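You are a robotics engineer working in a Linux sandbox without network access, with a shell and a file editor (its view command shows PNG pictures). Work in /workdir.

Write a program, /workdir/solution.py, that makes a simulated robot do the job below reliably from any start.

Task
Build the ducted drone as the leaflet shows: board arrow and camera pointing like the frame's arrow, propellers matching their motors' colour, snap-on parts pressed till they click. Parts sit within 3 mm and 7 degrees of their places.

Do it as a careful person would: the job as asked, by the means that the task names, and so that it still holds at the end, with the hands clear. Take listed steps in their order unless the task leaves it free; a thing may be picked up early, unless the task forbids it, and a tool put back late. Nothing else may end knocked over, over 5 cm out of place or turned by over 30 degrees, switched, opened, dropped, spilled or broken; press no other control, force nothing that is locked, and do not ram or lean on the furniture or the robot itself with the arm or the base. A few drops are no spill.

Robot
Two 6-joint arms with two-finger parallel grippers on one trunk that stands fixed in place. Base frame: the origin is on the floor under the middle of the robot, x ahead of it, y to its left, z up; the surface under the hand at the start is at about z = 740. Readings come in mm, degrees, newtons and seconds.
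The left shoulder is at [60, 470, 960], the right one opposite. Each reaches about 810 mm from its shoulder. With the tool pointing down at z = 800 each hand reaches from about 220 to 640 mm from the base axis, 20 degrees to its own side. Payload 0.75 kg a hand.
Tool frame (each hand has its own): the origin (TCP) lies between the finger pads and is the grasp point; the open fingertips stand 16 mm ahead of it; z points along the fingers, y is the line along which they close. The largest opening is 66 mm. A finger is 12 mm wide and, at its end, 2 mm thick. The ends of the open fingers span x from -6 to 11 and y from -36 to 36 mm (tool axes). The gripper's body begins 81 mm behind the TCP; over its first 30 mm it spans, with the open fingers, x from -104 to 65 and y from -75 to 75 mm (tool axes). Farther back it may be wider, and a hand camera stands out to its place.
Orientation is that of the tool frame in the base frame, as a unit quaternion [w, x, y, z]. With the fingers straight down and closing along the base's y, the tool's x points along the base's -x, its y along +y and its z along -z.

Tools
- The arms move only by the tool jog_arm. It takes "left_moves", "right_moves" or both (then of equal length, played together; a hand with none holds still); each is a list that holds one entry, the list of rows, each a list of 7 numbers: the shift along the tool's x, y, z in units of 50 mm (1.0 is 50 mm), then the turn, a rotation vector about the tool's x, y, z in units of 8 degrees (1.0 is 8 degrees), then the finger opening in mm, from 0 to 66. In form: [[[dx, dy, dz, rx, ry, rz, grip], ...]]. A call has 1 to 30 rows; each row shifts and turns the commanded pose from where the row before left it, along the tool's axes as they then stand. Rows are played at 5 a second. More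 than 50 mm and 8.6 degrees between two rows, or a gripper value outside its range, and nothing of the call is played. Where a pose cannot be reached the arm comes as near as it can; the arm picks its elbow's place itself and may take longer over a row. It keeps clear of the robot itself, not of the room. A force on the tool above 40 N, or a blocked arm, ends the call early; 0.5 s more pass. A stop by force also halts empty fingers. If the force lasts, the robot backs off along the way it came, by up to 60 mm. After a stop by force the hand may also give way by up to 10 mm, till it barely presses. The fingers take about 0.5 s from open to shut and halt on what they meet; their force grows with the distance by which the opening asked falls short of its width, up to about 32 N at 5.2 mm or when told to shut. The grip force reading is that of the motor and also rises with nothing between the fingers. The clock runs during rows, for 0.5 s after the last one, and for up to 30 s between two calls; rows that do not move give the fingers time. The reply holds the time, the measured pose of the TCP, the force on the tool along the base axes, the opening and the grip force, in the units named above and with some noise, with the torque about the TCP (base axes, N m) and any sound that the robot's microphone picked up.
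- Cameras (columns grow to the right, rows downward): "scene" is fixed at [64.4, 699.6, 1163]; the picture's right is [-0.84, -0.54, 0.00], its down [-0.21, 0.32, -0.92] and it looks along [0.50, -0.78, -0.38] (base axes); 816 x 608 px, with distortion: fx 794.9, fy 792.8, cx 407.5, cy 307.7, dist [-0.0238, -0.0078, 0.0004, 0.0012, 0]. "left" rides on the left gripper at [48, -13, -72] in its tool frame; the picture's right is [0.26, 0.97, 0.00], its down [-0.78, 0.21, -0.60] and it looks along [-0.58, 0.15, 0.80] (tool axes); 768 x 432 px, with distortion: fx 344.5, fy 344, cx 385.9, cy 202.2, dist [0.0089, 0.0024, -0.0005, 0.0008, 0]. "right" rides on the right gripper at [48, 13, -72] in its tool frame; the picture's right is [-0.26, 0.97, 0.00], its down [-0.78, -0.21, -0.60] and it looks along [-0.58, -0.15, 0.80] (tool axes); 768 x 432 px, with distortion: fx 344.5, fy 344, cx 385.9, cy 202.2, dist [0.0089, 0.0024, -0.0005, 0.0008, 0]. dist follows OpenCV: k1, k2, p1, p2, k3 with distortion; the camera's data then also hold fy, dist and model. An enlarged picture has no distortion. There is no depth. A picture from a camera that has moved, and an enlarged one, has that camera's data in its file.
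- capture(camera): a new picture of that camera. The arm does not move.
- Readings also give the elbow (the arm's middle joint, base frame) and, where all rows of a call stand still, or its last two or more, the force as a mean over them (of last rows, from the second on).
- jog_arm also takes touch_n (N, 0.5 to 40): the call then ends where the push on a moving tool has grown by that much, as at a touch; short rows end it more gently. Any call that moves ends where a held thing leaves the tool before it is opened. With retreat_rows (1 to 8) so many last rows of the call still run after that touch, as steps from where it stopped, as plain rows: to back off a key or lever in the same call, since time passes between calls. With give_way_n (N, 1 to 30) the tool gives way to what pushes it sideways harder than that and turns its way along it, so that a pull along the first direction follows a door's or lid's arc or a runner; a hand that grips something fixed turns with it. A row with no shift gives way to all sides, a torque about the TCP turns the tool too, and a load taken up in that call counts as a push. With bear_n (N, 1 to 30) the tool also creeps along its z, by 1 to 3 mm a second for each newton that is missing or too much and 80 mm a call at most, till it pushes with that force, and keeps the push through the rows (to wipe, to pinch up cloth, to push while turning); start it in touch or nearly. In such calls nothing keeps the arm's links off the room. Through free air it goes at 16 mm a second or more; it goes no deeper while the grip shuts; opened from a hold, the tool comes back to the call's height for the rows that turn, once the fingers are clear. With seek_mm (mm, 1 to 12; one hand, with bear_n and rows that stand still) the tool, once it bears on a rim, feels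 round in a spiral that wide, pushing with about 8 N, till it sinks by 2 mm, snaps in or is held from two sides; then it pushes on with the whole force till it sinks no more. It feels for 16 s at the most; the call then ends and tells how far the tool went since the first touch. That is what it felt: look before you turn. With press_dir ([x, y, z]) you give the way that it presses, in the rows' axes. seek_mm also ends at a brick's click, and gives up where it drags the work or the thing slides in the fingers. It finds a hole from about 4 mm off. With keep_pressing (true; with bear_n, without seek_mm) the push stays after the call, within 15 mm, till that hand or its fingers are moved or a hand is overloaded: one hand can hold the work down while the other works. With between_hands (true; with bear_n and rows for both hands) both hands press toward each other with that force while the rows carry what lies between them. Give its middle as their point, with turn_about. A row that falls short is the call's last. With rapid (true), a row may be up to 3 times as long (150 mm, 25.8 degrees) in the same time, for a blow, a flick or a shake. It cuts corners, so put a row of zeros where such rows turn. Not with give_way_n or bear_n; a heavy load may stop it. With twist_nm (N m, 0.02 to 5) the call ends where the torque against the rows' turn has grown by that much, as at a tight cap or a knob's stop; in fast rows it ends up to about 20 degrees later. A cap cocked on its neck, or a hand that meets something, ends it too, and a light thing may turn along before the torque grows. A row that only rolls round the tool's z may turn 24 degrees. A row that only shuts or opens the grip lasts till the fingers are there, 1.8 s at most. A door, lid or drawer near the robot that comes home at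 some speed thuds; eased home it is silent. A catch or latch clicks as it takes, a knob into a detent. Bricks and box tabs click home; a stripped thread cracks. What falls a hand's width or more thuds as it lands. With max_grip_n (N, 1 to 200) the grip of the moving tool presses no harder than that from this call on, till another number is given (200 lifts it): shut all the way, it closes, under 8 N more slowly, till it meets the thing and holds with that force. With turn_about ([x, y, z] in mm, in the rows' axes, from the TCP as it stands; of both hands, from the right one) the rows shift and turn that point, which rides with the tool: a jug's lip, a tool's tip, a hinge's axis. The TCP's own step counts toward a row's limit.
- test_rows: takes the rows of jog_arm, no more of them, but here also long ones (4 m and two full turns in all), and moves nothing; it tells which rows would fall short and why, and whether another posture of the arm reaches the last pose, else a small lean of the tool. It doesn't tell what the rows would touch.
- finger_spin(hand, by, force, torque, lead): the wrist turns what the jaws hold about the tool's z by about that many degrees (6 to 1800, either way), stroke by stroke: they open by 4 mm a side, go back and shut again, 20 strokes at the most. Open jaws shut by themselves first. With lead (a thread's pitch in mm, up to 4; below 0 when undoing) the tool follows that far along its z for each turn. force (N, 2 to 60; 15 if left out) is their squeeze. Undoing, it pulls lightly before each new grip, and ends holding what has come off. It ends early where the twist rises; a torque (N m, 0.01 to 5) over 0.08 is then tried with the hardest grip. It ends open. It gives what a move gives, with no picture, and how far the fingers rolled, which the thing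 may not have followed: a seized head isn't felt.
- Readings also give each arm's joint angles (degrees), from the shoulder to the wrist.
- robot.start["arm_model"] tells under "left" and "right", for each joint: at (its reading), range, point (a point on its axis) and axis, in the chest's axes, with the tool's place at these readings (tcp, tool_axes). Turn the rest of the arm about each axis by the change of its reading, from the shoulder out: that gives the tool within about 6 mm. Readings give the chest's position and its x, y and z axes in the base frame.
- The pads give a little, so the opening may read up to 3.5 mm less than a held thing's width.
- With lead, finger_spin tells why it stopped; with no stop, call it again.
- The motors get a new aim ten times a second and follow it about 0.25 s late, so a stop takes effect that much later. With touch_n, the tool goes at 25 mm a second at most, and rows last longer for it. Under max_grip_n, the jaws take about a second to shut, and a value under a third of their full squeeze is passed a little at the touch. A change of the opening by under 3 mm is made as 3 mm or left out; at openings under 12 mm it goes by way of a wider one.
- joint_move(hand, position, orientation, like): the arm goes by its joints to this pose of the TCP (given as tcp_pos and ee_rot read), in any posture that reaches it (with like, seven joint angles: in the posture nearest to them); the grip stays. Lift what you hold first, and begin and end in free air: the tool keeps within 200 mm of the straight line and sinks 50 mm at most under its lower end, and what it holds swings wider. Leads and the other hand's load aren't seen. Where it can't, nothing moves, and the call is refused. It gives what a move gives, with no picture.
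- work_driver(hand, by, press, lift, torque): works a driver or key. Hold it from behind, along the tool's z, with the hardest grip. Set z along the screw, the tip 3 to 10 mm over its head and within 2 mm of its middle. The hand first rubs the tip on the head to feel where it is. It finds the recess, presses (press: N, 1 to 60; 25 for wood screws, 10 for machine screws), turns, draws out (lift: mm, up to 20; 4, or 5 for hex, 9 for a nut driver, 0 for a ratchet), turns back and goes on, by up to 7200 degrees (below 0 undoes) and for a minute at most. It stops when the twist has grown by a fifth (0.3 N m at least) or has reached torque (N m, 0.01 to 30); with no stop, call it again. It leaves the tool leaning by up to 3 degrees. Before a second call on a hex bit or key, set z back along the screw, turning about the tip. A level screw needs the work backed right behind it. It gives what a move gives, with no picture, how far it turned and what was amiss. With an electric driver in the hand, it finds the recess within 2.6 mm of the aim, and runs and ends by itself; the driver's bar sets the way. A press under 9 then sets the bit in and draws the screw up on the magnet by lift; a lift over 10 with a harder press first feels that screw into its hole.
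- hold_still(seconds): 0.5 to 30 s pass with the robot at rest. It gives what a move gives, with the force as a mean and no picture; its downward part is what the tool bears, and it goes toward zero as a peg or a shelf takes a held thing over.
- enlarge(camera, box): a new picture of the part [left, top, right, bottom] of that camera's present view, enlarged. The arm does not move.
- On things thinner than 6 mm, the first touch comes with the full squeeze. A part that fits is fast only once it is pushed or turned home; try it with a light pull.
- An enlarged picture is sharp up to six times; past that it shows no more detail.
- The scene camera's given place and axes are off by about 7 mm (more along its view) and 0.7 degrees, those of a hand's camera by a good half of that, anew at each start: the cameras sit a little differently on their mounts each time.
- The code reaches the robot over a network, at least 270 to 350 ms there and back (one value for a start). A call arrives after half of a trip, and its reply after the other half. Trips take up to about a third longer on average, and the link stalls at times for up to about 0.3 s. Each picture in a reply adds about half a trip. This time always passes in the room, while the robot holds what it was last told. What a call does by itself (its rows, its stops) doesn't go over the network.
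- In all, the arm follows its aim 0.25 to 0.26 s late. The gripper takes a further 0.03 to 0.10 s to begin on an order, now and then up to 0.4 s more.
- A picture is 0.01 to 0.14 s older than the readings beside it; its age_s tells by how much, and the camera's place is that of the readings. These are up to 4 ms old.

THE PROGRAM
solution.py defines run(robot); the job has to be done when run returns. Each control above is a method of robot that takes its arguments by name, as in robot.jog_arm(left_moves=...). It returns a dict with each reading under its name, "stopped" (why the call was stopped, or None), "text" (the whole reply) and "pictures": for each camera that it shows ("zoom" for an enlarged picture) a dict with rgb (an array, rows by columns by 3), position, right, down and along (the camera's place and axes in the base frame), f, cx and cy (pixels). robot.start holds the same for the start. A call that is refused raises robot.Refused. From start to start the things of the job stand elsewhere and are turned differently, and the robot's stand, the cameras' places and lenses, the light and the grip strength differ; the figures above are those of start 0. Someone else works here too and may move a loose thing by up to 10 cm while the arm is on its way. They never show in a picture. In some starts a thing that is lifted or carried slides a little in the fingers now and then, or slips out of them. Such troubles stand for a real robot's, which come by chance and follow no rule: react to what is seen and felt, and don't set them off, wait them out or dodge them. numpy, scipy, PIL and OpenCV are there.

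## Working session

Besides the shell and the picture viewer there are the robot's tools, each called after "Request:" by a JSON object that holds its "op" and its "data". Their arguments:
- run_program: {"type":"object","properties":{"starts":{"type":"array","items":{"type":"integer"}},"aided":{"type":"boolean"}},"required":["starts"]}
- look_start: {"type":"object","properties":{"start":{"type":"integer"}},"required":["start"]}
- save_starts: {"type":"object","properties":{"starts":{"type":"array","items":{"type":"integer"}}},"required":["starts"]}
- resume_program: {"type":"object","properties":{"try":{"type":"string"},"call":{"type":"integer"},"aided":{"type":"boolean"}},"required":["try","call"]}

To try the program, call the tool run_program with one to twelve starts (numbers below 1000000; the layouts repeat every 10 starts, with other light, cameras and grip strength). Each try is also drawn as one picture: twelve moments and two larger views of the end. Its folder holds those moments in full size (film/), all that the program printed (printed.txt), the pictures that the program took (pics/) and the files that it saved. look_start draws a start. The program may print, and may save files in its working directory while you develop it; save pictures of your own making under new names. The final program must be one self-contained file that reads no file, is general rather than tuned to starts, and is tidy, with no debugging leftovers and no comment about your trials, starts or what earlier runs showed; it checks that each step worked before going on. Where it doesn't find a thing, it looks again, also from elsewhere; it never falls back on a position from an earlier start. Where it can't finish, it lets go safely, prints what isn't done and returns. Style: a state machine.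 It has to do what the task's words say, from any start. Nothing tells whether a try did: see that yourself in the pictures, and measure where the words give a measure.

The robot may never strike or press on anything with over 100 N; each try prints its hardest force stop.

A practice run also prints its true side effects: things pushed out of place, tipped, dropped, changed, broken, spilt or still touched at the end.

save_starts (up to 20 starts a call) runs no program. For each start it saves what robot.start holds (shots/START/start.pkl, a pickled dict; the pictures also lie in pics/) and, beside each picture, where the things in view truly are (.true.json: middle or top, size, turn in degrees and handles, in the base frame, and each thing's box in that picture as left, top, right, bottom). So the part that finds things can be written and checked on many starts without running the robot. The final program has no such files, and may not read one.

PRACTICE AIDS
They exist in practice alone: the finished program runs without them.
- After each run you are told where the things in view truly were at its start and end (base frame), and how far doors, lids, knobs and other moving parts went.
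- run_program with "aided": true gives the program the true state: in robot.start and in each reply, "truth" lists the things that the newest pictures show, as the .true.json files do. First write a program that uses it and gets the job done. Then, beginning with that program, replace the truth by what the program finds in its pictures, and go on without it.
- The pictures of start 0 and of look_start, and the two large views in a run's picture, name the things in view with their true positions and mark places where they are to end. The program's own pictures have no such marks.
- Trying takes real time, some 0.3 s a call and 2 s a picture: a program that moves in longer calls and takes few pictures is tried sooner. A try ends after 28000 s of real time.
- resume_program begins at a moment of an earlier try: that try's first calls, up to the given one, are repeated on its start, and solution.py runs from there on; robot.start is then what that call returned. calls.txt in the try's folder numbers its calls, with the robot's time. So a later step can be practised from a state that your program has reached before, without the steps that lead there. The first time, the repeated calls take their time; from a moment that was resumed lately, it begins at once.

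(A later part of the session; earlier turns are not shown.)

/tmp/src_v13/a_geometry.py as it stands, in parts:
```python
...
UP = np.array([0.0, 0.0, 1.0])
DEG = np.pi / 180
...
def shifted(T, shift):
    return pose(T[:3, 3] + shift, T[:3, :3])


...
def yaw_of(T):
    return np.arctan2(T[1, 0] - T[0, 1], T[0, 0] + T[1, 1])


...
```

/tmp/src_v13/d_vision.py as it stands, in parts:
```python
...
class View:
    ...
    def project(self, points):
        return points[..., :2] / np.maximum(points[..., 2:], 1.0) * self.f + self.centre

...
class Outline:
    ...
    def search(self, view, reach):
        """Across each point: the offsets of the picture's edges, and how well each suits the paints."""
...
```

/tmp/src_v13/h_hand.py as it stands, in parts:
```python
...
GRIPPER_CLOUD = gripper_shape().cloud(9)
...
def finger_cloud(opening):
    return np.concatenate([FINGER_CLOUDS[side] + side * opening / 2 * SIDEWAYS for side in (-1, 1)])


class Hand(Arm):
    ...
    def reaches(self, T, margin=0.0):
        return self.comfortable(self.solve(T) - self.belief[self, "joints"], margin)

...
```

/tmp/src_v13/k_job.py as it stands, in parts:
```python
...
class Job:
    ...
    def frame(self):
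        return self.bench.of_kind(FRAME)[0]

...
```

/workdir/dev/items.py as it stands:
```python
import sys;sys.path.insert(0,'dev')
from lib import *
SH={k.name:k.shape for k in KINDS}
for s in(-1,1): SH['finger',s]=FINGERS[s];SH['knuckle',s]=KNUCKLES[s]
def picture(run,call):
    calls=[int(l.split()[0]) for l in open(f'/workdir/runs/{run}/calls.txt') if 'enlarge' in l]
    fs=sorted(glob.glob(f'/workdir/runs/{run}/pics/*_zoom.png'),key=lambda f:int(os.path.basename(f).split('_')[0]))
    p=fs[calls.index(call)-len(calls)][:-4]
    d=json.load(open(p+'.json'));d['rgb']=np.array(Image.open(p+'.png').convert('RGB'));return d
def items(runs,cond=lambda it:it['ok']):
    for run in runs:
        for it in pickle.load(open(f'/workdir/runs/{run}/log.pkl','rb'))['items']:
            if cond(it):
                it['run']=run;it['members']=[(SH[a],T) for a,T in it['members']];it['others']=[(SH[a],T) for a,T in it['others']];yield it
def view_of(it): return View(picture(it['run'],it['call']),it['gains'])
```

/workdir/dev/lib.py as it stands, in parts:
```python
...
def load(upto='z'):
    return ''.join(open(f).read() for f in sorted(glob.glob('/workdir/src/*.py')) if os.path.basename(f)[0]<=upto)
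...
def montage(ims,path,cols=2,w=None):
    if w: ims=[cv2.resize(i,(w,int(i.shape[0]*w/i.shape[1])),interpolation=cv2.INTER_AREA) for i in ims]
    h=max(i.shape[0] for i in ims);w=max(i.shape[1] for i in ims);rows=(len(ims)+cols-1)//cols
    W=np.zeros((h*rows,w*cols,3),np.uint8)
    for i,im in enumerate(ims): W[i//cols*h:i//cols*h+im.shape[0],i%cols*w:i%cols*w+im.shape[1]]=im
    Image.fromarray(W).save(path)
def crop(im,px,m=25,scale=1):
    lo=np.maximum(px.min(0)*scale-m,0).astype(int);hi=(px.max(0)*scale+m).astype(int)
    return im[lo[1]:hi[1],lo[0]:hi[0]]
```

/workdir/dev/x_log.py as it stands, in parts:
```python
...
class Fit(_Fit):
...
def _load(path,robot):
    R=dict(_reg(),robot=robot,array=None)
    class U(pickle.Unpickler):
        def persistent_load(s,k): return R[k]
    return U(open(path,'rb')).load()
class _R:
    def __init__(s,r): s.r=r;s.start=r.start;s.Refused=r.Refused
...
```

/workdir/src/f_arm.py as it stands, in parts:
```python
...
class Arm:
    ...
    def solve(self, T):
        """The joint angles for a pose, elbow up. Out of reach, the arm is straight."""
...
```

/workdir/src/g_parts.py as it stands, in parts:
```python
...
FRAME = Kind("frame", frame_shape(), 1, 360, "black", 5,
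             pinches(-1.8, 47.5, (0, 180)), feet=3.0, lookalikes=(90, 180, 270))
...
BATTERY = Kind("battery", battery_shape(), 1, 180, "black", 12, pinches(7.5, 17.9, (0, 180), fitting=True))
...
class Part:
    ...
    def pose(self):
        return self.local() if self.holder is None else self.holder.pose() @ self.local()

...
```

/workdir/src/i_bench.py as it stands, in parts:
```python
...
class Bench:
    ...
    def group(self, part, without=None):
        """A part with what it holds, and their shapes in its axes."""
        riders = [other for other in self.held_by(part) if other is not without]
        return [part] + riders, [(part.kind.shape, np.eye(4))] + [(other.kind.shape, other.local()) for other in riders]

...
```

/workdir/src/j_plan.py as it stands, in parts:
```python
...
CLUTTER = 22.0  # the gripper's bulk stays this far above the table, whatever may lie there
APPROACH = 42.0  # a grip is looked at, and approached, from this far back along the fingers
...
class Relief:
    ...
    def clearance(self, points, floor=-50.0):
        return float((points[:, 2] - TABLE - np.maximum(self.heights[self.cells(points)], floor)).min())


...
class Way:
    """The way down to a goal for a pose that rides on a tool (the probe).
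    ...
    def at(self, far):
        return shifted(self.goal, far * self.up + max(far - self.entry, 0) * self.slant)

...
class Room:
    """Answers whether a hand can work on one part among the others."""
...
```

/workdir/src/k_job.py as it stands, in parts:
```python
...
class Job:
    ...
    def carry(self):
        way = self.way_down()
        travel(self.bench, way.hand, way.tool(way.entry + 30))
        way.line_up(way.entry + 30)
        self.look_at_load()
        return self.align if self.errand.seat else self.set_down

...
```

```bash
cd /workdir && cat > dev/mvs.py <<'E'
import sys,pickle,numpy as np
np.set_printoptions(precision=2,suppress=True,linewidth=200)
run,a,b=sys.argv[1],int(sys.argv[2]),int(sys.argv[3]);side=sys.argv[4] if len(sys.argv)>4 else 'right'
for c,n,k,o in pickle.load(open(f'/workdir/runs/{run}/log.pkl','rb'))['moves']:
    if a<=c<=b:
        r=np.array(k.get(side+'_moves',[[[0]*7]])[0])
        print(c,n,len(r),'cmd',r[:,:3].sum(0)*50,r[:,3:6].sum(0)*8,r[-1,6],'| t',o['t'],o[side+'_tcp_pos'],'F',o.get(side+'_mean force') or o[side+'_force'],'w',o[side+'_grip_width'],o[side+'_grasp_force'])
E
python3 dev/mvs.py 016_start0 1100 1109; echo; python3 dev/mvs.py 016_start0 990 996; echo; python3 dev/mvs.py 016_start0 882 888;echo; python3 dev/mvs.py 016_start0 348 364
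```

```text
1100 jog_arm 2 cmd [ 0.01 -0.06  2.  ] [0. 0. 0.] 0.0 | t 1574.5 [424.0, -102.5, 784.1] F [-2.5, -2.5, 5.1] w 11.2 32.1
1101 jog_arm 2 cmd [ 0.01 -0.06  2.  ] [0. 0. 0.] 0.0 | t 1575.7 [423.9, -102.6, 781.8] F [-2.6, -1.9, 3.4] w 11.2 31.7
1102 jog_arm 2 cmd [ 0.01 -0.06  2.  ] [0. 0. 0.] 0.0 | t 1576.9 [424.3, -102.2, 781.4] F [-0.2, -0.4, 6.8] w 11.2 31.9
1103 jog_arm 2 cmd [ 0.01 -0.06  2.  ] [0. 0. 0.] 0.0 | t 1578.2 [424.3, -102.0, 781.1] F [1.8, 2.3, 7.9] w 11.2 31.7
1104 jog_arm 2 cmd [ 0.01 -0.06  2.  ] [0. 0. 0.] 0.0 | t 1579.4 [424.5, -101.9, 780.8] F [4.0, 5.5, 12.1] w 11.2 32.2
1105 jog_arm 4 cmd [-0.29 -3.25  5.21] [ 0.74 -0.08 -0.02] 0.0 | t 1581.0 [424.7, -101.9, 780.5] F [2.57, 3.02, 17.15] w 11.2 31.6
1106 jog_arm 4 cmd [  2.46   6.8  -10.05] [-1.76  0.14  0.16] 0.0 | t 1582.6 [424.7, -101.8, 780.6] F [-10.27, -11.74, 7.98] w 11.2 32.0
1107 jog_arm 4 cmd [0. 0. 0.] [0. 0. 0.] 24.9 | t 1584.5 [426.3, -99.9, 779.8] F [-0.43, -1.19, 4.2] w 25.3 0.1
1108 jog_arm 6 cmd [  0.69   7.18 -53.08] [-1.9   0.15  0.22] 24.9 | t 1586.5 [424.3, -102.0, 814.4] F [2.8, 2.3, -7.2] w 25.3 0.1
1109 jog_arm 4 cmd [0. 0. 0.] [0. 0. 0.] 66.0 | t 1588.3 [424.8, -101.5, 816.4] F [0.87, 0.72, -6.94] w 65.9 0.1

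990 jog_arm 2 cmd [ 0.03 -0.09  2.  ] [0. 0. 0.] 0.0 | t 1409.7 [496.3, -193.5, 781.7] F [-2.6, -1.0, 9.5] w 11.5 32.3
991 jog_arm 2 cmd [ 0.03 -0.09  2.  ] [0. 0. 0.] 0.0 | t 1410.9 [496.6, -193.4, 781.3] F [2.0, 0.9, 12.2] w 11.5 31.8
992 jog_arm 4 cmd [ 0.46 -3.43  5.13] [ 0.76  0.09 -0.02] 0.0 | t 1412.5 [496.3, -193.5, 780.4] F [-2.38, -1.57, 15.19] w 11.5 32.3
993 jog_arm 4 cmd [  1.8    6.87 -10.13] [-1.66 -0.05 -0.11] 0.0 | t 1414.1 [496.3, -193.4, 780.5] F [-6.43, -3.92, 7.57] w 11.5 31.6
994 jog_arm 4 cmd [0. 0. 0.] [0. 0. 0.] 24.9 | t 1416.0 [497.8, -192.3, 779.7] F [-0.86, -0.64, 3.61] w 24.6 0.1
995 jog_arm 6 cmd [ -0.94   6.66 -52.79] [-1.93 -0.24  0.17] 24.9 | t 1418.0 [496.1, -193.4, 815.1] F [3.1, 1.2, -7.4] w 24.6 0.1
996 jog_arm 4 cmd [0. 0. 0.] [0. 0. 0.] 66.0 | t 1419.8 [497.1, -192.3, 818.0] F [6.3, 3.82, -6.01] w 65.6 0.0

882 jog_arm 2 cmd [ 0.01 -0.03  2.  ] [0. 0. 0.] 0.0 | t 1249.0 [339.0, -167.8, 782.3] F [0.3, 0.5, 14.4] w 11.5 32.2
883 jog_arm 4 cmd [-0.31 -2.82  3.31] [ 0.59 -0.07 -0.01] 0.0 | t 1250.6 [339.1, -167.7, 782.1] F [-3.29, -3.39, 20.53] w 11.5 31.8
884 jog_arm 4 cmd [-0.31 -2.81  3.31] [ 0.59 -0.07 -0.01] 0.0 | t 1252.3 [338.7, -167.6, 780.8] F [0.6, 0.6, 25.18] w 11.5 32.3
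885 jog_arm 5 cmd [  3.08  10.64 -13.19] [-2.21  0.32 -0.04] 0.0 | t 1254.1 [338.8, -167.5, 781.0] F [-6.38, -7.69, 9.37] w 11.5 32.4
886 jog_arm 4 cmd [0. 0. 0.] [0. 0. 0.] 24.9 | t 1255.9 [338.7, -167.2, 779.7] F [-5.68, -6.05, 4.69] w 24.6 0.1
887 jog_arm 6 cmd [  0.59   4.14 -48.84] [-1.13  0.27  0.26] 24.9 | t 1257.9 [337.2, -168.8, 817.9] F [0.8, 1.1, -7.7] w 24.6 0.0
888 jog_arm 4 cmd [0. 0. 0.] [0. 0. 0.] 66.0 | t 1259.7 [338.1, -168.1, 819.6] F [5.11, 4.61, -6.3] w 65.6 0.2

348 jog_arm 2 cmd [0.01 0.02 2.  ] [0. 0. 0.] 0.0 | t 471.0 [411.1, -258.1, 765.3] F [-0.7, -0.3, 4.2] w 25.9 31.8
349 jog_arm 2 cmd [0.01 0.02 2.  ] [0. 0. 0.] 0.0 | t 472.3 [411.1, -257.8, 763.9] F [-1.2, -0.9, 4.7] w 25.9 32.0
350 jog_arm 2 cmd [0.01 0.02 2.  ] [0. 0. 0.] 0.0 | t 473.5 [411.5, -257.6, 763.7] F [-3.0, -1.3, 12.7] w 25.9 31.5
351 jog_arm 2 cmd [0.01 0.02 2.  ] [0. 0. 0.] 0.0 | t 474.7 [411.7, -257.6, 763.6] F [-3.0, -0.9, 16.0] w 25.9 31.9
352 jog_arm 2 cmd [0.01 0.02 2.  ] [0. 0. 0.] 0.0 | t 476.0 [411.9, -257.6, 763.5] F [-5.0, -2.5, 18.2] w 25.9 31.7
353 jog_arm 4 cmd [2.63 0.51 3.24] [-0.1   0.53  0.01] 0.0 | t 477.6 [412.0, -257.9, 762.6] F [-5.3, -2.67, 19.9] w 25.9 32.6
354 jog_arm 4 cmd [2.62 0.5  3.23] [-0.1   0.53  0.01] 0.0 | t 479.2 [412.1, -257.8, 762.5] F [-7.89, -3.52, 23.3] w 25.9 32.3
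355 jog_arm 4 cmd [2.64 0.5  3.23] [-0.1   0.53  0.  ] 0.0 | t 480.8 [412.3, -257.8, 762.4] F [-3.08, -1.18, 28.36] w 25.9 32.3
356 jog_arm 4 cmd [2.63 0.5  3.22] [-0.1   0.53  0.  ] 0.0 | t 482.4 [412.4, -257.7, 762.4] F [-3.38, -1.63, 30.65] w 25.9 32.0
357 jog_arm 4 cmd [2.63 0.5  3.22] [-0.1   0.53  0.  ] 0.0 | t 484.0 [412.5, -257.7, 762.2] F [1.08, 0.07, 36.27] w 25.9 31.9
358 jog_arm 4 cmd [2.63 0.49 3.21] [-0.1   0.53  0.  ] 0.0 | t 485.6 [412.4, -257.2, 762.4] F [-1.03, -0.26, 38.86] w 25.9 32.1
359 jog_arm 4 cmd [2.64 0.5  3.21] [-0.1   0.54  0.  ] 0.0 | t 487.0 [411.9, -257.2, 763.1] F [-1.9, -1.3, 1.9] w 25.9 31.9
360 jog_arm 3 cmd [-4.98 -0.89 -4.89] [ 0.17 -0.98  0.  ] 0.0 | t 488.4 [412.1, -257.1, 763.3] F [-2.03, -0.86, -1.88] w 25.9 31.3
362 jog_arm 4 cmd [0. 0. 0.] [0. 0. 0.] 37.1 | t 490.7 [413.5, -256.4, 764.4] F [-3.04, -1.52, -1.24] w 36.8 0.0
363 jog_arm 6 cmd [ -5.87  -1.3  -51.5 ] [ 0.31 -1.41 -0.21] 37.1 | t 492.7 [415.5, -255.6, 810.6] F [2.2, 1.5, -8.0] w 36.8 0.1
364 jog_arm 4 cmd [0. 0. 0.] [0. 0. 0.] 66.0 | t 494.5 [416.5, -254.9, 813.0] F [2.71, 1.63, -6.52] w 65.9 0.1
```

```bash
cd /workdir && python3 - <<'E'
import sys;sys.path.insert(0,'dev')
from items import *
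ims=[]
for c in (156,159,162):
    ims.append(picture('016_start4',c)['rgb'])
ims.append(picture('016_start0',196)['rgb'])
montage(ims,'/tmp/a.png',2)
E
```

```text
(no output)
```

View /tmp/a.png

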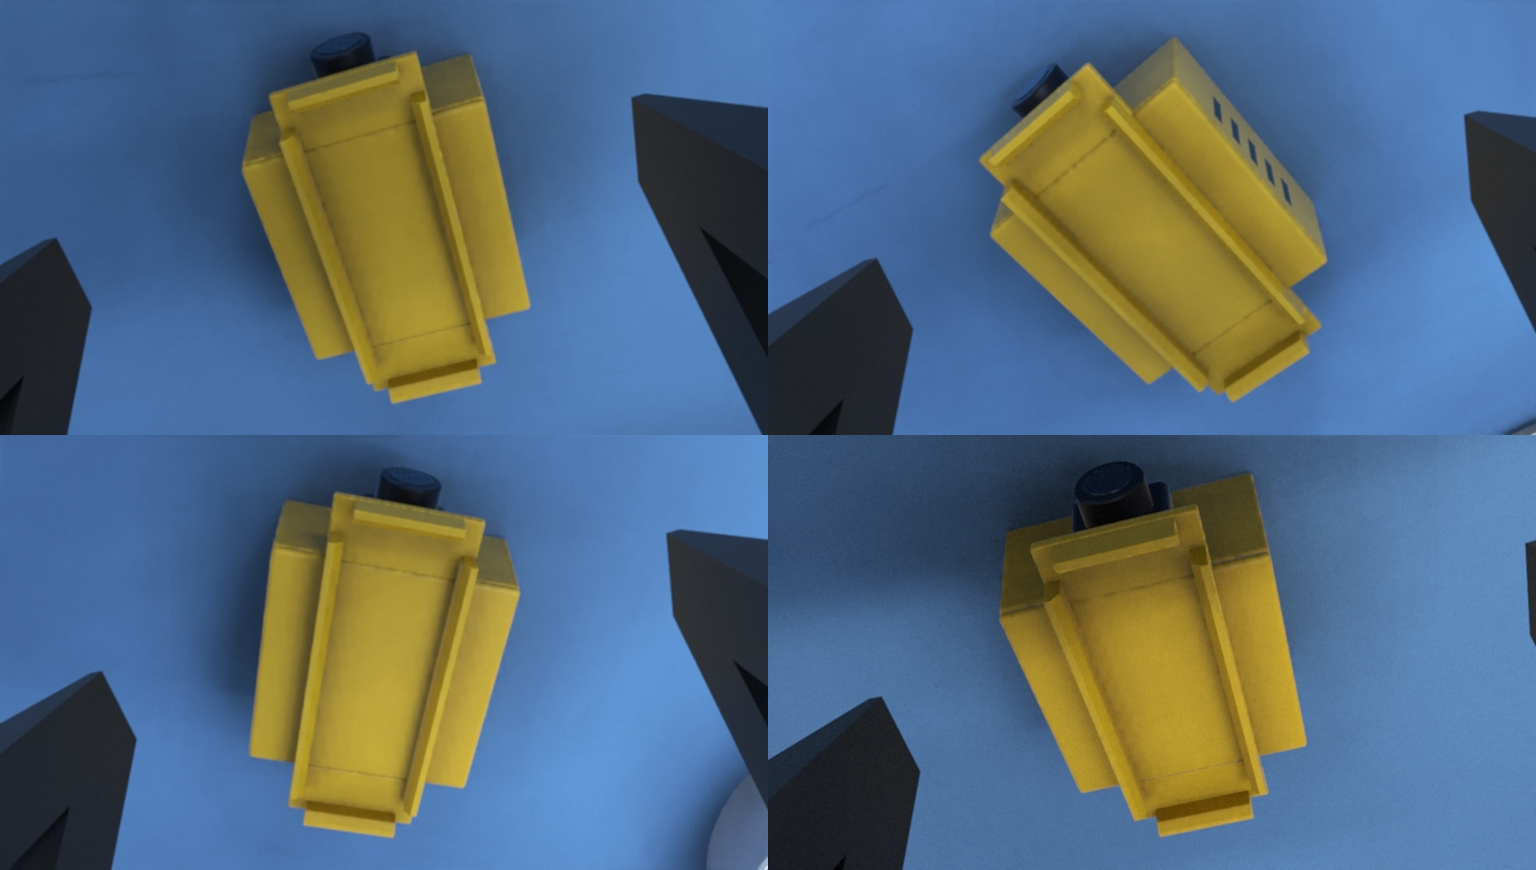

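```bash
cd /workdir && cat > dev/held.py <<'E'
import sys,re
for run in sys.argv[1:]:
    L=open(f'/workdir/runs/{run}/log.txt').read().split('\n');last=None;ap=None
    for l in L:
        if l.startswith('APPROACH'): ap=l
        if 'glide to 0.0' in l: last=l.split(' ang')[0].split()[-3:]
        m=re.search(r'\[\d+ c(\d+) (\w) (.*?) hand (ok|FAIL) ([\d./]+)\].*held (\[.*\])',l)
        if m and last: print(run,m.group(1),m.group(2),m.group(3)[:8],m.group(4),m.group(5),last,m.group(6),re.search(r'lean \d+',ap).group(0));last=None
E
python3 dev/held.py 016_start0 016_start1 016_start3 016_start4; python3 dev/mvs.py 016_start0 1068 1075
```

```text
016_start0 73 r duct ok 0.45 ['4.0(-0.2,0.8)', '3.0(0.0,0.9)', '0.0(-0.1,-0.6)'] [ 0.17 -0.05 -0.22  0.3  -0.32 -0.02] lean 0
016_start0 115 r frame ok 0.68 ['3.8(-0.4,-0.9)', '1.5(0.1,-0.3)', '0.4(0.6,-0.4)'] [-0.36  0.01  0.2   0.14  0.21  0.22] lean 8
016_start0 161 r flight b ok 0.65 ['4.0(0.6,0.4)', '2.3(0.6,0.3)', '0.6(0.0,0.7)'] [-0.22  0.    0.07 -0.06 -0.3  -0.03] lean 0
016_start0 223 r canopy ok 0.51 ['4.8(0.8,-0.3)', '2.5(-0.3,1.4)', '0.5(0.5,0.9)'] [ 1.09 -0.05  0.93 -0.02  0.08  0.16] lean 15
016_start0 266 r canopy ok 0.51 ['3.4(0.7,0.2)', '1.9(0.5,0.4)', '0.7(0.7,0.7)'] [-0.17 -0.09  0.58  0.31  0.18  0.07] lean 0
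016_start0 324 r duct ok 0.58 ['4.5(0.5,0.9)', '2.3(0.7,-0.2)', '-0.1(0.1,-0.3)'] [-0.88  0.   -1.24 -0.06 -0.29 -0.01] lean 0
016_start0 426 r duct ok 0.49 ['6.2(-0.9,0.0)', '2.6(0.8,0.1)', '-0.1(0.2,0.1)'] [ 0.06  0.   -0.1  -0.16 -0.27 -0.16] lean 0
016_start0 489 l duct ok 0.50 ['5.4(0.8,0.6)', '3.3(1.0,0.9)', '0.8(-0.0,0.8)'] [ 0.07  0.15  0.13 -0.27  0.12 -0.08] lean 0
016_start0 532 r duct ok 0.64 ['4.0(-0.4,0.1)', '1.4(0.8,-0.2)', '-0.6(1.1,-0.3)'] [-0.7   0.02 -1.07 -0.23 -0.02  0.07] lean 0
016_start0 599 l duct ok 0.46 ['5.9(-0.5,0.9)', '2.6(0.4,0.7)', '-1.4(1.3,0.4)'] [ 0.2  -0.06 -1.13  0.22  0.1   1.22] lean 8
016_start0 639 r duct ok 0.60 ['5.0(-0.5,0.5)', '3.2(-0.7,0.8)', '0.7(0.3,0.5)'] [-0.21  0.03 -0.06 -0.33 -0.11  0.03] lean 0
016_start0 706 l green pr ok 0.66 ['5.3(0.2,-0.2)', '3.1(0.4,0.0)', '0.2(0.3,0.3)'] [-0.5   0.06 -0.76  0.52 -1.39  0.07] lean 0
016_start0 752 r green pr ok 0.73 ['5.5(-0.0,-0.6)', '3.7(0.1,-0.4)', '0.7(0.2,0.4)'] [ 0.34 -0.06 -0.64  1.08  0.41 -0.1 ] lean 0
016_start0 811 l orange p ok 0.64 ['4.3(-0.5,-1.7)', '2.0(-1.0,-1.3)', '0.8(-1.5,-1.1)'] [-0.38 -0.06 -1.36  1.25 -2.13  0.07] lean 0
016_start0 858 r orange p ok 0.67 ['4.5(-0.8,-0.1)', '1.6(0.4,-0.3)', '-0.5(0.7,-0.1)'] [-1.37 -0.01 -1.29 -0.15  0.26  0.01] lean 0
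016_start0 918 l orange p ok 0.69 ['4.1(0.0,0.4)', '1.8(0.1,0.5)', '0.2(-0.9,0.7)'] [ 1.26  0.36 -0.32 -1.01 -1.18  2.77] lean 15
016_start0 967 r orange p ok 0.80 ['3.6(-0.0,-0.4)', '1.6(-0.3,-0.8)', '0.9(-0.5,-0.7)'] [ 0.07 -0.13 -1.78  1.72  0.71 -0.47] lean 0
016_start0 1027 l green pr ok 0.68 ['5.4(-1.7,-0.7)', '2.3(-0.3,0.6)', '-1.4(1.3,0.4)'] [-0.52 -0.01 -1.72  0.63 -2.02  0.32] lean 0
016_start0 1077 r green pr ok 0.73 ['2.8(-0.4,-0.6)', '1.9(-0.8,-0.5)', '-0.8(-0.4,-0.4)'] [-0.12 -0.   -2.38  0.21  0.43 -0.09] lean 0
016_start0 1141 r battery FAIL 0.38 ['4.9(0.3,-0.6)', '1.9(0.4,-0.2)', '-0.2(0.0,-0.1)'] [0. 0. 0. 0. 0. 0.] lean 0
016_start1 85 r duct ok 0.63 ['3.7(0.0,-0.1)', '1.2(0.2,-0.3)', '0.4(-0.4,-0.1)'] [ 0.2  -0.01 -0.43  0.31 -0.22 -0.1 ] lean 0
016_start3 73 r duct ok 0.55 ['3.3(0.6,0.7)', '1.6(1.1,0.1)', '-0.5(1.5,0.0)'] [-1.24 -0.04 -1.59 -0.24 -0.34  0.05] lean 0
016_start4 76 r frame ok 0.63 ['3.7(-0.1,-0.5)', '2.1(0.0,-0.5)', '-0.7(0.6,-0.3)'] [ 0.82 -0.04 -0.59 -0.33  0.35 -0.17] lean 8
016_start4 120 r flight b ok 0.62 ['3.8(-0.5,-0.0)', '2.8(-0.6,-0.3)', '1.0(0.2,-0.2)'] [ 0.09  0.06  0.88 -0.45 -1.3  -0.23] lean 0
1068 jog_arm 2 cmd [ 0.35 -0.14  1.99] [0. 0. 0.] 24.9 | t 1529.9 [320.8, 2.2, 764.0] F [-1.4, -4.4, 3.9] w 24.3 0.2
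1069 jog_arm 2 cmd [ 0.65 -0.19  1.99] [0. 0. 0.] 24.9 | t 1531.1 [320.9, 2.7, 763.3] F [1.9, 1.3, 4.4] w 24.3 0.1
1070 jog_arm 2 cmd [ 0.97 -0.25  1.98] [0. 0. 0.] 24.9 | t 1532.3 [320.4, 1.7, 761.3] F [1.6, 3.4, 4.1] w 24.3 0.0
1071 jog_arm 2 cmd [ 0.62 -0.19  1.99] [0. 0. 0.] 24.9 | t 1533.5 [320.5, 1.9, 760.4] F [1.1, 0.0, 5.1] w 24.3 0.0
1072 jog_arm 2 cmd [ 0.82 -0.22  1.98] [0. 0. 0.] 24.9 | t 1534.7 [320.0, 1.2, 757.7] F [0.4, 1.6, 4.4] w 24.3 0.1
1073 jog_arm 4 cmd [0. 0. 0.] [0. 0. 0.] 0.0 | t 1536.5 [319.8, 1.0, 757.1] F [1.77, 3.22, 5.14] w 11.2 31.8
1074 jog_arm 6 cmd [ -9.72   1.87 -58.82] [-0.22 -2.03 -0.1 ] 0.0 | t 1538.6 [320.3, -0.1, 794.2] F [4.2, 8.3, -6.6] w 11.2 31.7
1075 jog_arm 19 cmd [-87.86 -97.63  -5.74] [  2.23  -0.2  100.8 ] 0.0 | t 1543.2 [425.5, -95.2, 815.4] F [-2.22, -1.61, 0.75] w 11.2 32.2
```

```bash
cd /workdir && ls runs/016_start1/state* runs/016_start3/state*; cat > dev/st.py <<'E'
import sys;sys.path.insert(0,'dev')
import glob,os
src=''.join(open(f).read() for f in sorted(glob.glob('/workdir/src/*.py')))
exec(compile(src,'src','exec'));exec(open('/workdir/dev/x_log.py').read())
E
cat > /tmp/t.py <<'E'
exec(open('dev/st.py').read())
for p in ('016_start1/state_99.pkl','016_start3/state_87.pkl'):
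    J=_load('runs/'+p,None);h=J.right;room=Room(J.bench,J.frame);print(p,J.site[:2,3],yaw_of(J.site)/DEG,J.frame.place(),yaw_of(J.frame.pose())/DEG)
    for g in FRAME.grips:
        o=[]
        for place in (J.frame.pose(),J.site):
            tool=place@g.tool;way=Way(h,tool,np.eye(4),-tool[:3,2])
            r=[h.reaches(T,1) for T in (tool,way.at(APPROACH),shifted(tool,60*UP))]
            bulk=np.concatenate([carry(way.at(far),GRIPPER_CLOUD) for far in (0,APPROACH)]);f=finger_cloud(g.opening)
            o.append(f"{np.int32(r)} {(h.solve(tool)/DEG).round()} x{bulk[:,0].min():.0f} b{room.others.clearance(bulk,CLUTTER):.0f} f{min(room.others.clearance(carry(way.at(far),f)) for far in (0,20,40)):.0f}")
        print(f'{g.cost:.1f}',*o)
E
python3 /tmp/t.py
```

```text
runs/016_start1/state_101.pkl
runs/016_start1/state_103.pkl
runs/016_start1/state_56.pkl
runs/016_start1/state_99.pkl
runs/016_start3/state_43.pkl
runs/016_start3/state_87.pkl
runs/016_start3/state_89.pkl
runs/016_start3/state_91.pklTraceback (most recent call last):
  File "/tmp/t.py", line 3, in <module>
    J=_load('runs/'+p,None);h=J.right;room=Room(J.bench,J.frame);print(p,J.site[:2,3],yaw_of(J.site)/DEG,J.frame.place(),yaw_of(J.frame.pose())/DEG)
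  File "<string>", line 70, in _load
AttributeError: Can't get attribute 'Refused' on <module '__main__' from '/tmp/t.py'>
```

```bash
cd /workdir && python3 - <<'E'
s=open('dev/x_log.py').read()
s=s.replace("""        def persistent_load(s,k): return R[k]
""","""        def persistent_load(s,k): return R[k]
        def find_class(s,m,n): return getattr(robot,'Refused',Trouble) if n.endswith('Refused') else globals()[n] if n in globals() and not m.startswith(('numpy','scipy')) else pickle.Unpickler.find_class(s,m,n)
""")
open('dev/x_log.py','w').write(s)
E
python3 /tmp/t.py
```

```text
016_start1/state_99.pkl [ 410. -175.] -139.87239287938777 [568.58 -64.71 743.  ] -176.01256315677554
7.8 [1 1 1] [ 47.  59.  64. -52.  36. -99.] x362 b-6 f51 [0 0 0] [  40.   32.  128. -180.   21.   -0.] x234 b-6 f51
6.4 [1 1 1] [  46.   59.   61.  -43.   38. -108.] x368 b4 f51 [0 0 0] [  40.   31.  125. -180.   14.   -0.] x238 b4 f51
4.8 [1 1 1] [  45.   60.   56.  -32.   42. -118.] x376 b17 f51 [0 0 0] [  40.   30.  122. -180.    6.   -0.] x245 b17 f51
3.5 [1 1 1] [  44.   62.   50.  -24.   48. -126.] x385 b30 f51 [0 0 0] [  40.   30.  119.   -0.    3. -180.] x252 b30 f51
2.2 [1 1 1] [  43.   66.   41.  -16.   57. -134.] x398 b44 f51 [0 0 0] [  40.   31.  114.   -0.   13. -180.] x262 b44 f51
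1.0 [0 1 0] [  42.   75.   20.  -10.   73. -140.] x414 b49 f51 [0 0 0] [  40.   32.  108.   -0.   24. -180.] x275 b49 f51
0.3 [0 0 0] [  40.   78.   13.   -5.   82. -143.] x430 b54 f51 [0 0 0] [  40.   35.  102.   -0.   35. -180.] x286 b54 f51
0.0 [0 0 0] [  39.   78.   13.    0.   89. -145.] x449 b57 f51 [0 0 0] [  40.   38.   94.    0.   48. -180.] x312 b57 f51
0.3 [0 0 0] [  37.   78.   13.    4.   95. -147.] x469 b50 f51 [0 0 0] [  40.   43.   85.    0.   60. -180.] x323 b50 f51
1.0 [0 0 0] [  36.   78.   13.    8.  101. -147.] x486 b40 f51 [0 0 0] [  40.   47.   77.    0.   71. -180.] x335 b40 f51
2.2 [0 0 0] [  35.   79.   13.   12.  106. -147.] x504 b30 f51 [0 0 0] [  40.   52.   68.    0.   82. -180.] x348 b30 f51
3.5 [0 0 0] [  34.   80.   13.   15.  111. -147.] x520 b20 f51 [0 0 0] [  40.   57.   59.    0.   91. -180.] x359 b20 f51
4.8 [0 0 0] [  34.   80.   13.   17.  115. -147.] x534 b12 f51 [0 0 0] [  40.   62.   51.    0.   99. -180.] x369 b12 f51
6.4 [0 0 0] [  33.   81.   13.   20.  118. -146.] x547 b3 f51 [0 0 0] [  40.   68.   41.    0.  109. -180.] x379 b3 f51
7.8 [0 0 0] [  33.   82.   13.   22.  121. -146.] x558 b-4 f51 [0 0 0] [  40.   75.   30.    0.  118. -180.] x387 b-4 f51
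7.8 [0 0 0] [ 33.  82.  13.  22. 121.  34.] x566 b-6 f51 [0 0 0] [ 40.  80.  20.   0. 122.   0.] x391 b-6 f51
6.4 [0 0 0] [ 33.  81.  13.  20. 118.  33.] x558 b4 f51 [0 0 1] [ 40.  71.  36.   0. 111.   0.] x385 b4 f51
4.8 [0 0 0] [ 33.  81.  13.  17. 115.  33.] x549 b17 f51 [1 0 1] [ 40.  65.  48.   0. 101.   0.] x378 b17 f51
3.5 [0 0 0] [ 34.  80.  13.  15. 111.  32.] x539 b30 f51 [1 1 1] [40. 59. 56.  0. 92.  0.] x372 b30 f51
2.2 [0 0 0] [ 35.  79.  13.  12. 106.  32.] x528 b44 f51 [1 1 1] [40. 54. 65.  0. 83.  0.] x364 b44 f51
1.0 [0 0 0] [ 36.  79.  13.   8. 101.  33.] x515 b49 f51 [1 1 1] [40. 49. 75.  0. 72.  0.] x356 b49 f51
0.3 [0 0 0] [37. 78. 13.  4. 95. 33.] x503 b54 f51 [1 1 1] [40. 44. 83.  0. 61.  0.] x347 b54 f51
0.0 [0 0 0] [38. 78. 13.  0. 89. 34.] x488 b57 f51 [1 1 1] [40. 39. 92.  0. 49.  0.] x338 b57 f51
0.3 [0 0 0] [40. 78. 13. -5. 82. 36.] x475 b50 f51 [1 1 1] [ 40.  35. 100.  -0.  36.   0.] x315 b50 f51
1.0 [0 0 0] [41. 79. 13. -9. 76. 39.] x463 b40 f51 [1 1 1] [ 40.  33. 107.  -0.  26.   0.] x304 b40 f51
2.2 [0 1 1] [ 43.  68.  37. -16.  59.  45.] x451 b30 f51 [1 1 1] [ 40.  31. 113.  -0.  14.   0.] x290 b30 f51
3.5 [1 1 1] [ 44.  63.  48. -23.  49.  52.] x441 b20 f51 [0 0 0] [ 40.  30. 117.  -0.   4.   0.] x280 b20 f51
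4.8 [1 1 1] [ 45.  61.  54. -31.  43.  60.] x433 b12 f51 [0 0 0] [  40.   30.  121. -180.    4.  180.] x271 b12 f51
6.4 [1 1 1] [ 46.  59.  59. -41.  39.  70.] x426 b3 f51 [0 0 0] [  40.   31.  124. -180.   13.  180.] x264 b3 f51
7.8 [1 1 1] [ 47.  59.  63. -51.  36.  79.] x421 b-4 f51 [0 0 0] [  40.   31.  127. -180.   20.  180.] x258 b-4 f51
016_start3/state_87.pkl [ 410. -175.] -139.86582813500985 [586.75 -66.88 743.  ] 157.6114871024383
7.8 [0 0 0] [ 49.  83.  13. -42.  73. -99.] x387 b-6 f51 [0 0 0] [  40.   32.  128. -180.   21.   -0.] x234 b-6 f51
6.4 [0 0 0] [  48.   82.   13.  -37.   74. -102.] x393 b4 f51 [0 0 0] [  40.   31.  125. -180.   14.   -0.] x238 b4 f51
4.8 [0 0 0] [  47.   81.   13.  -32.   75. -105.] x400 b17 f51 [0 0 0] [  40.   30.  122. -180.    6.   -0.] x245 b17 f51
3.5 [0 0 0] [  46.   80.   13.  -27.   77. -108.] x408 b30 f51 [0 0 0] [  40.   30.  119.   -0.    3. -180.] x252 b30 f51
2.2 [0 0 0] [  44.   79.   13.  -20.   79. -111.] x419 b44 f51 [0 0 0] [  40.   31.  114.   -0.   13. -180.] x262 b44 f51
1.0 [0 0 0] [  42.   79.   13.  -14.   82. -114.] x433 b49 f51 [0 0 0] [  40.   32.  108.   -0.   24. -180.] x275 b49 f51
0.3 [0 0 0] [  40.   78.   13.   -7.   85. -117.] x449 b54 f51 [0 0 0] [  40.   35.  102.   -0.   35. -180.] x286 b54 f51
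0.0 [0 0 0] [  38.   78.   13.    0.   89. -120.] x467 b57 f51 [0 0 0] [  40.   38.   94.    0.   48. -180.] x312 b57 f51
0.3 [0 0 0] [  36.   78.   13.    7.   93. -122.] x488 b50 f51 [0 0 0] [  40.   43.   86.    0.   60. -180.] x323 b50 f51
1.0 [0 0 0] [  34.   78.   13.   13.   97. -123.] x505 b40 f51 [0 0 0] [  40.   47.   77.    0.   71. -180.] x335 b40 f51
2.2 [0 0 0] [  32.   79.   13.   18.  100. -124.] x524 b30 f51 [0 0 0] [  40.   52.   68.    0.   82. -180.] x348 b30 f51
3.5 [0 0 0] [  31.   80.   13.   23.  104. -125.] x538 b20 f51 [0 0 0] [  40.   57.   60.    0.   91. -180.] x359 b20 f51
4.8 [0 0 0] [  30.   80.   13.   27.  106. -125.] x550 b12 f51 [0 0 0] [  40.   62.   51.    0.   99. -180.] x369 b12 f51
6.4 [0 0 0] [  29.   81.   13.   31.  109. -125.] x562 b3 f51 [0 0 0] [  40.   68.   41.    0.  109. -180.] x379 b3 f51
7.8 [0 0 0] [  28.   82.   13.   34.  111. -125.] x572 b-4 f51 [0 0 0] [  40.   75.   30.    0.  118. -180.] x387 b-4 f51
7.8 [0 0 0] [ 28.  82.  13.  33. 111.  55.] x575 b-6 f51 [0 0 0] [ 40.  79.  21.   0. 122.   0.] x391 b-6 f51
6.4 [0 0 0] [ 29.  81.  13.  30. 109.  55.] x568 b4 f51 [0 0 1] [ 40.  71.  36.   0. 111.   0.] x385 b4 f51
4.8 [0 0 0] [ 29.  81.  13.  26. 106.  55.] x560 b17 f51 [1 0 1] [ 40.  64.  48.   0. 101.   0.] x378 b17 f51
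3.5 [0 0 0] [ 30.  80.  13.  23. 103.  55.] x552 b30 f51 [1 1 1] [40. 59. 56.  0. 92.  0.] x372 b30 f51
2.2 [0 0 0] [ 32.  79.  13.  18. 100.  55.] x542 b44 f51 [1 1 1] [40. 54. 65.  0. 83.  0.] x364 b44 f51
1.0 [0 0 0] [33. 79. 13. 12. 97. 56.] x530 b49 f51 [1 1 1] [40. 48. 75.  0. 72.  0.] x356 b49 f51
0.3 [0 0 0] [35. 78. 13.  7. 93. 58.] x517 b54 f51 [1 1 1] [40. 44. 83.  0. 61.  0.] x347 b54 f51
0.0 [0 0 0] [37. 78. 13.  0. 89. 60.] x502 b57 f51 [1 1 1] [40. 39. 92.  0. 49.  0.] x338 b57 f51
0.3 [0 0 0] [39. 78. 13. -7. 85. 62.] x489 b50 f51 [1 1 1] [ 40.  35. 100.  -0.  36.   0.] x315 b50 f51
1.0 [0 0 0] [ 41.  78.  13. -14.  82.  65.] x477 b40 f51 [1 1 1] [ 40.  33. 107.  -0.  25.   0.] x304 b40 f51
2.2 [0 0 0] [ 43.  79.  13. -20.  79.  68.] x467 b30 f51 [1 1 1] [ 40.  31. 113.  -0.  14.   0.] x290 b30 f51
3.5 [0 0 0] [ 45.  80.  13. -26.  77.  71.] x459 b20 f51 [0 0 0] [ 40.  30. 117.  -0.   4.   0.] x280 b20 f51
4.8 [0 0 0] [ 46.  81.  13. -32.  75.  74.] x452 b12 f51 [0 0 0] [  40.   30.  121. -180.    4.  180.] x271 b12 f51
6.4 [0 0 0] [ 48.  82.  13. -37.  74.  77.] x443 b3 f51 [0 0 0] [  40.   31.  124. -180.   13.  180.] x264 b3 f51
7.8 [0 0 0] [ 49.  83.  13. -41.  73.  80.] x436 b-4 f51 [0 0 0] [  40.   31.  127. -180.   20.  180.] x258 b-4 f51
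```

```bash
cd /workdir && python3 - <<'E'
import sys;sys.path.insert(0,'dev')
from items import *
ims=[]
its=list(items(['016_start0','016_start1','016_start3','016_start4'],lambda it:it['kind']=='battery' and (it['ok'] or it['where']=='hand')))
for it in its:
    v=view_of(it);px=v.project(carry(it['pose'],BATTERY.shape.points));im=crop(np.clip(v.rgb*1.3,0,255).astype(np.uint8),px,15);s=480/max(im.shape[:2])
    ims.append(cv2.resize(im,None,fx=s,fy=s,interpolation=cv2.INTER_CUBIC));print(it['run'],it['n'],it['where'],it['q'])
montage(ims[:8]+ims[-1:],'/tmp/a.png',3)
E
```

```text
016_start0 4 table 0.7615720392610225
016_start0 166 table 0.6420775241933737
016_start0 167 table 0.5728938001376552
016_start0 168 hand 0.37608773416524366
016_start0 169 hand 0.3928319355300744
016_start0 170 hand 0.3794085899936704
016_start0 171 hand 0.4077529316727346
016_start1 5 table 0.7976546969045923
016_start3 3 table 0.7350261121153145
016_start4 4 table 0.750388226576486
```

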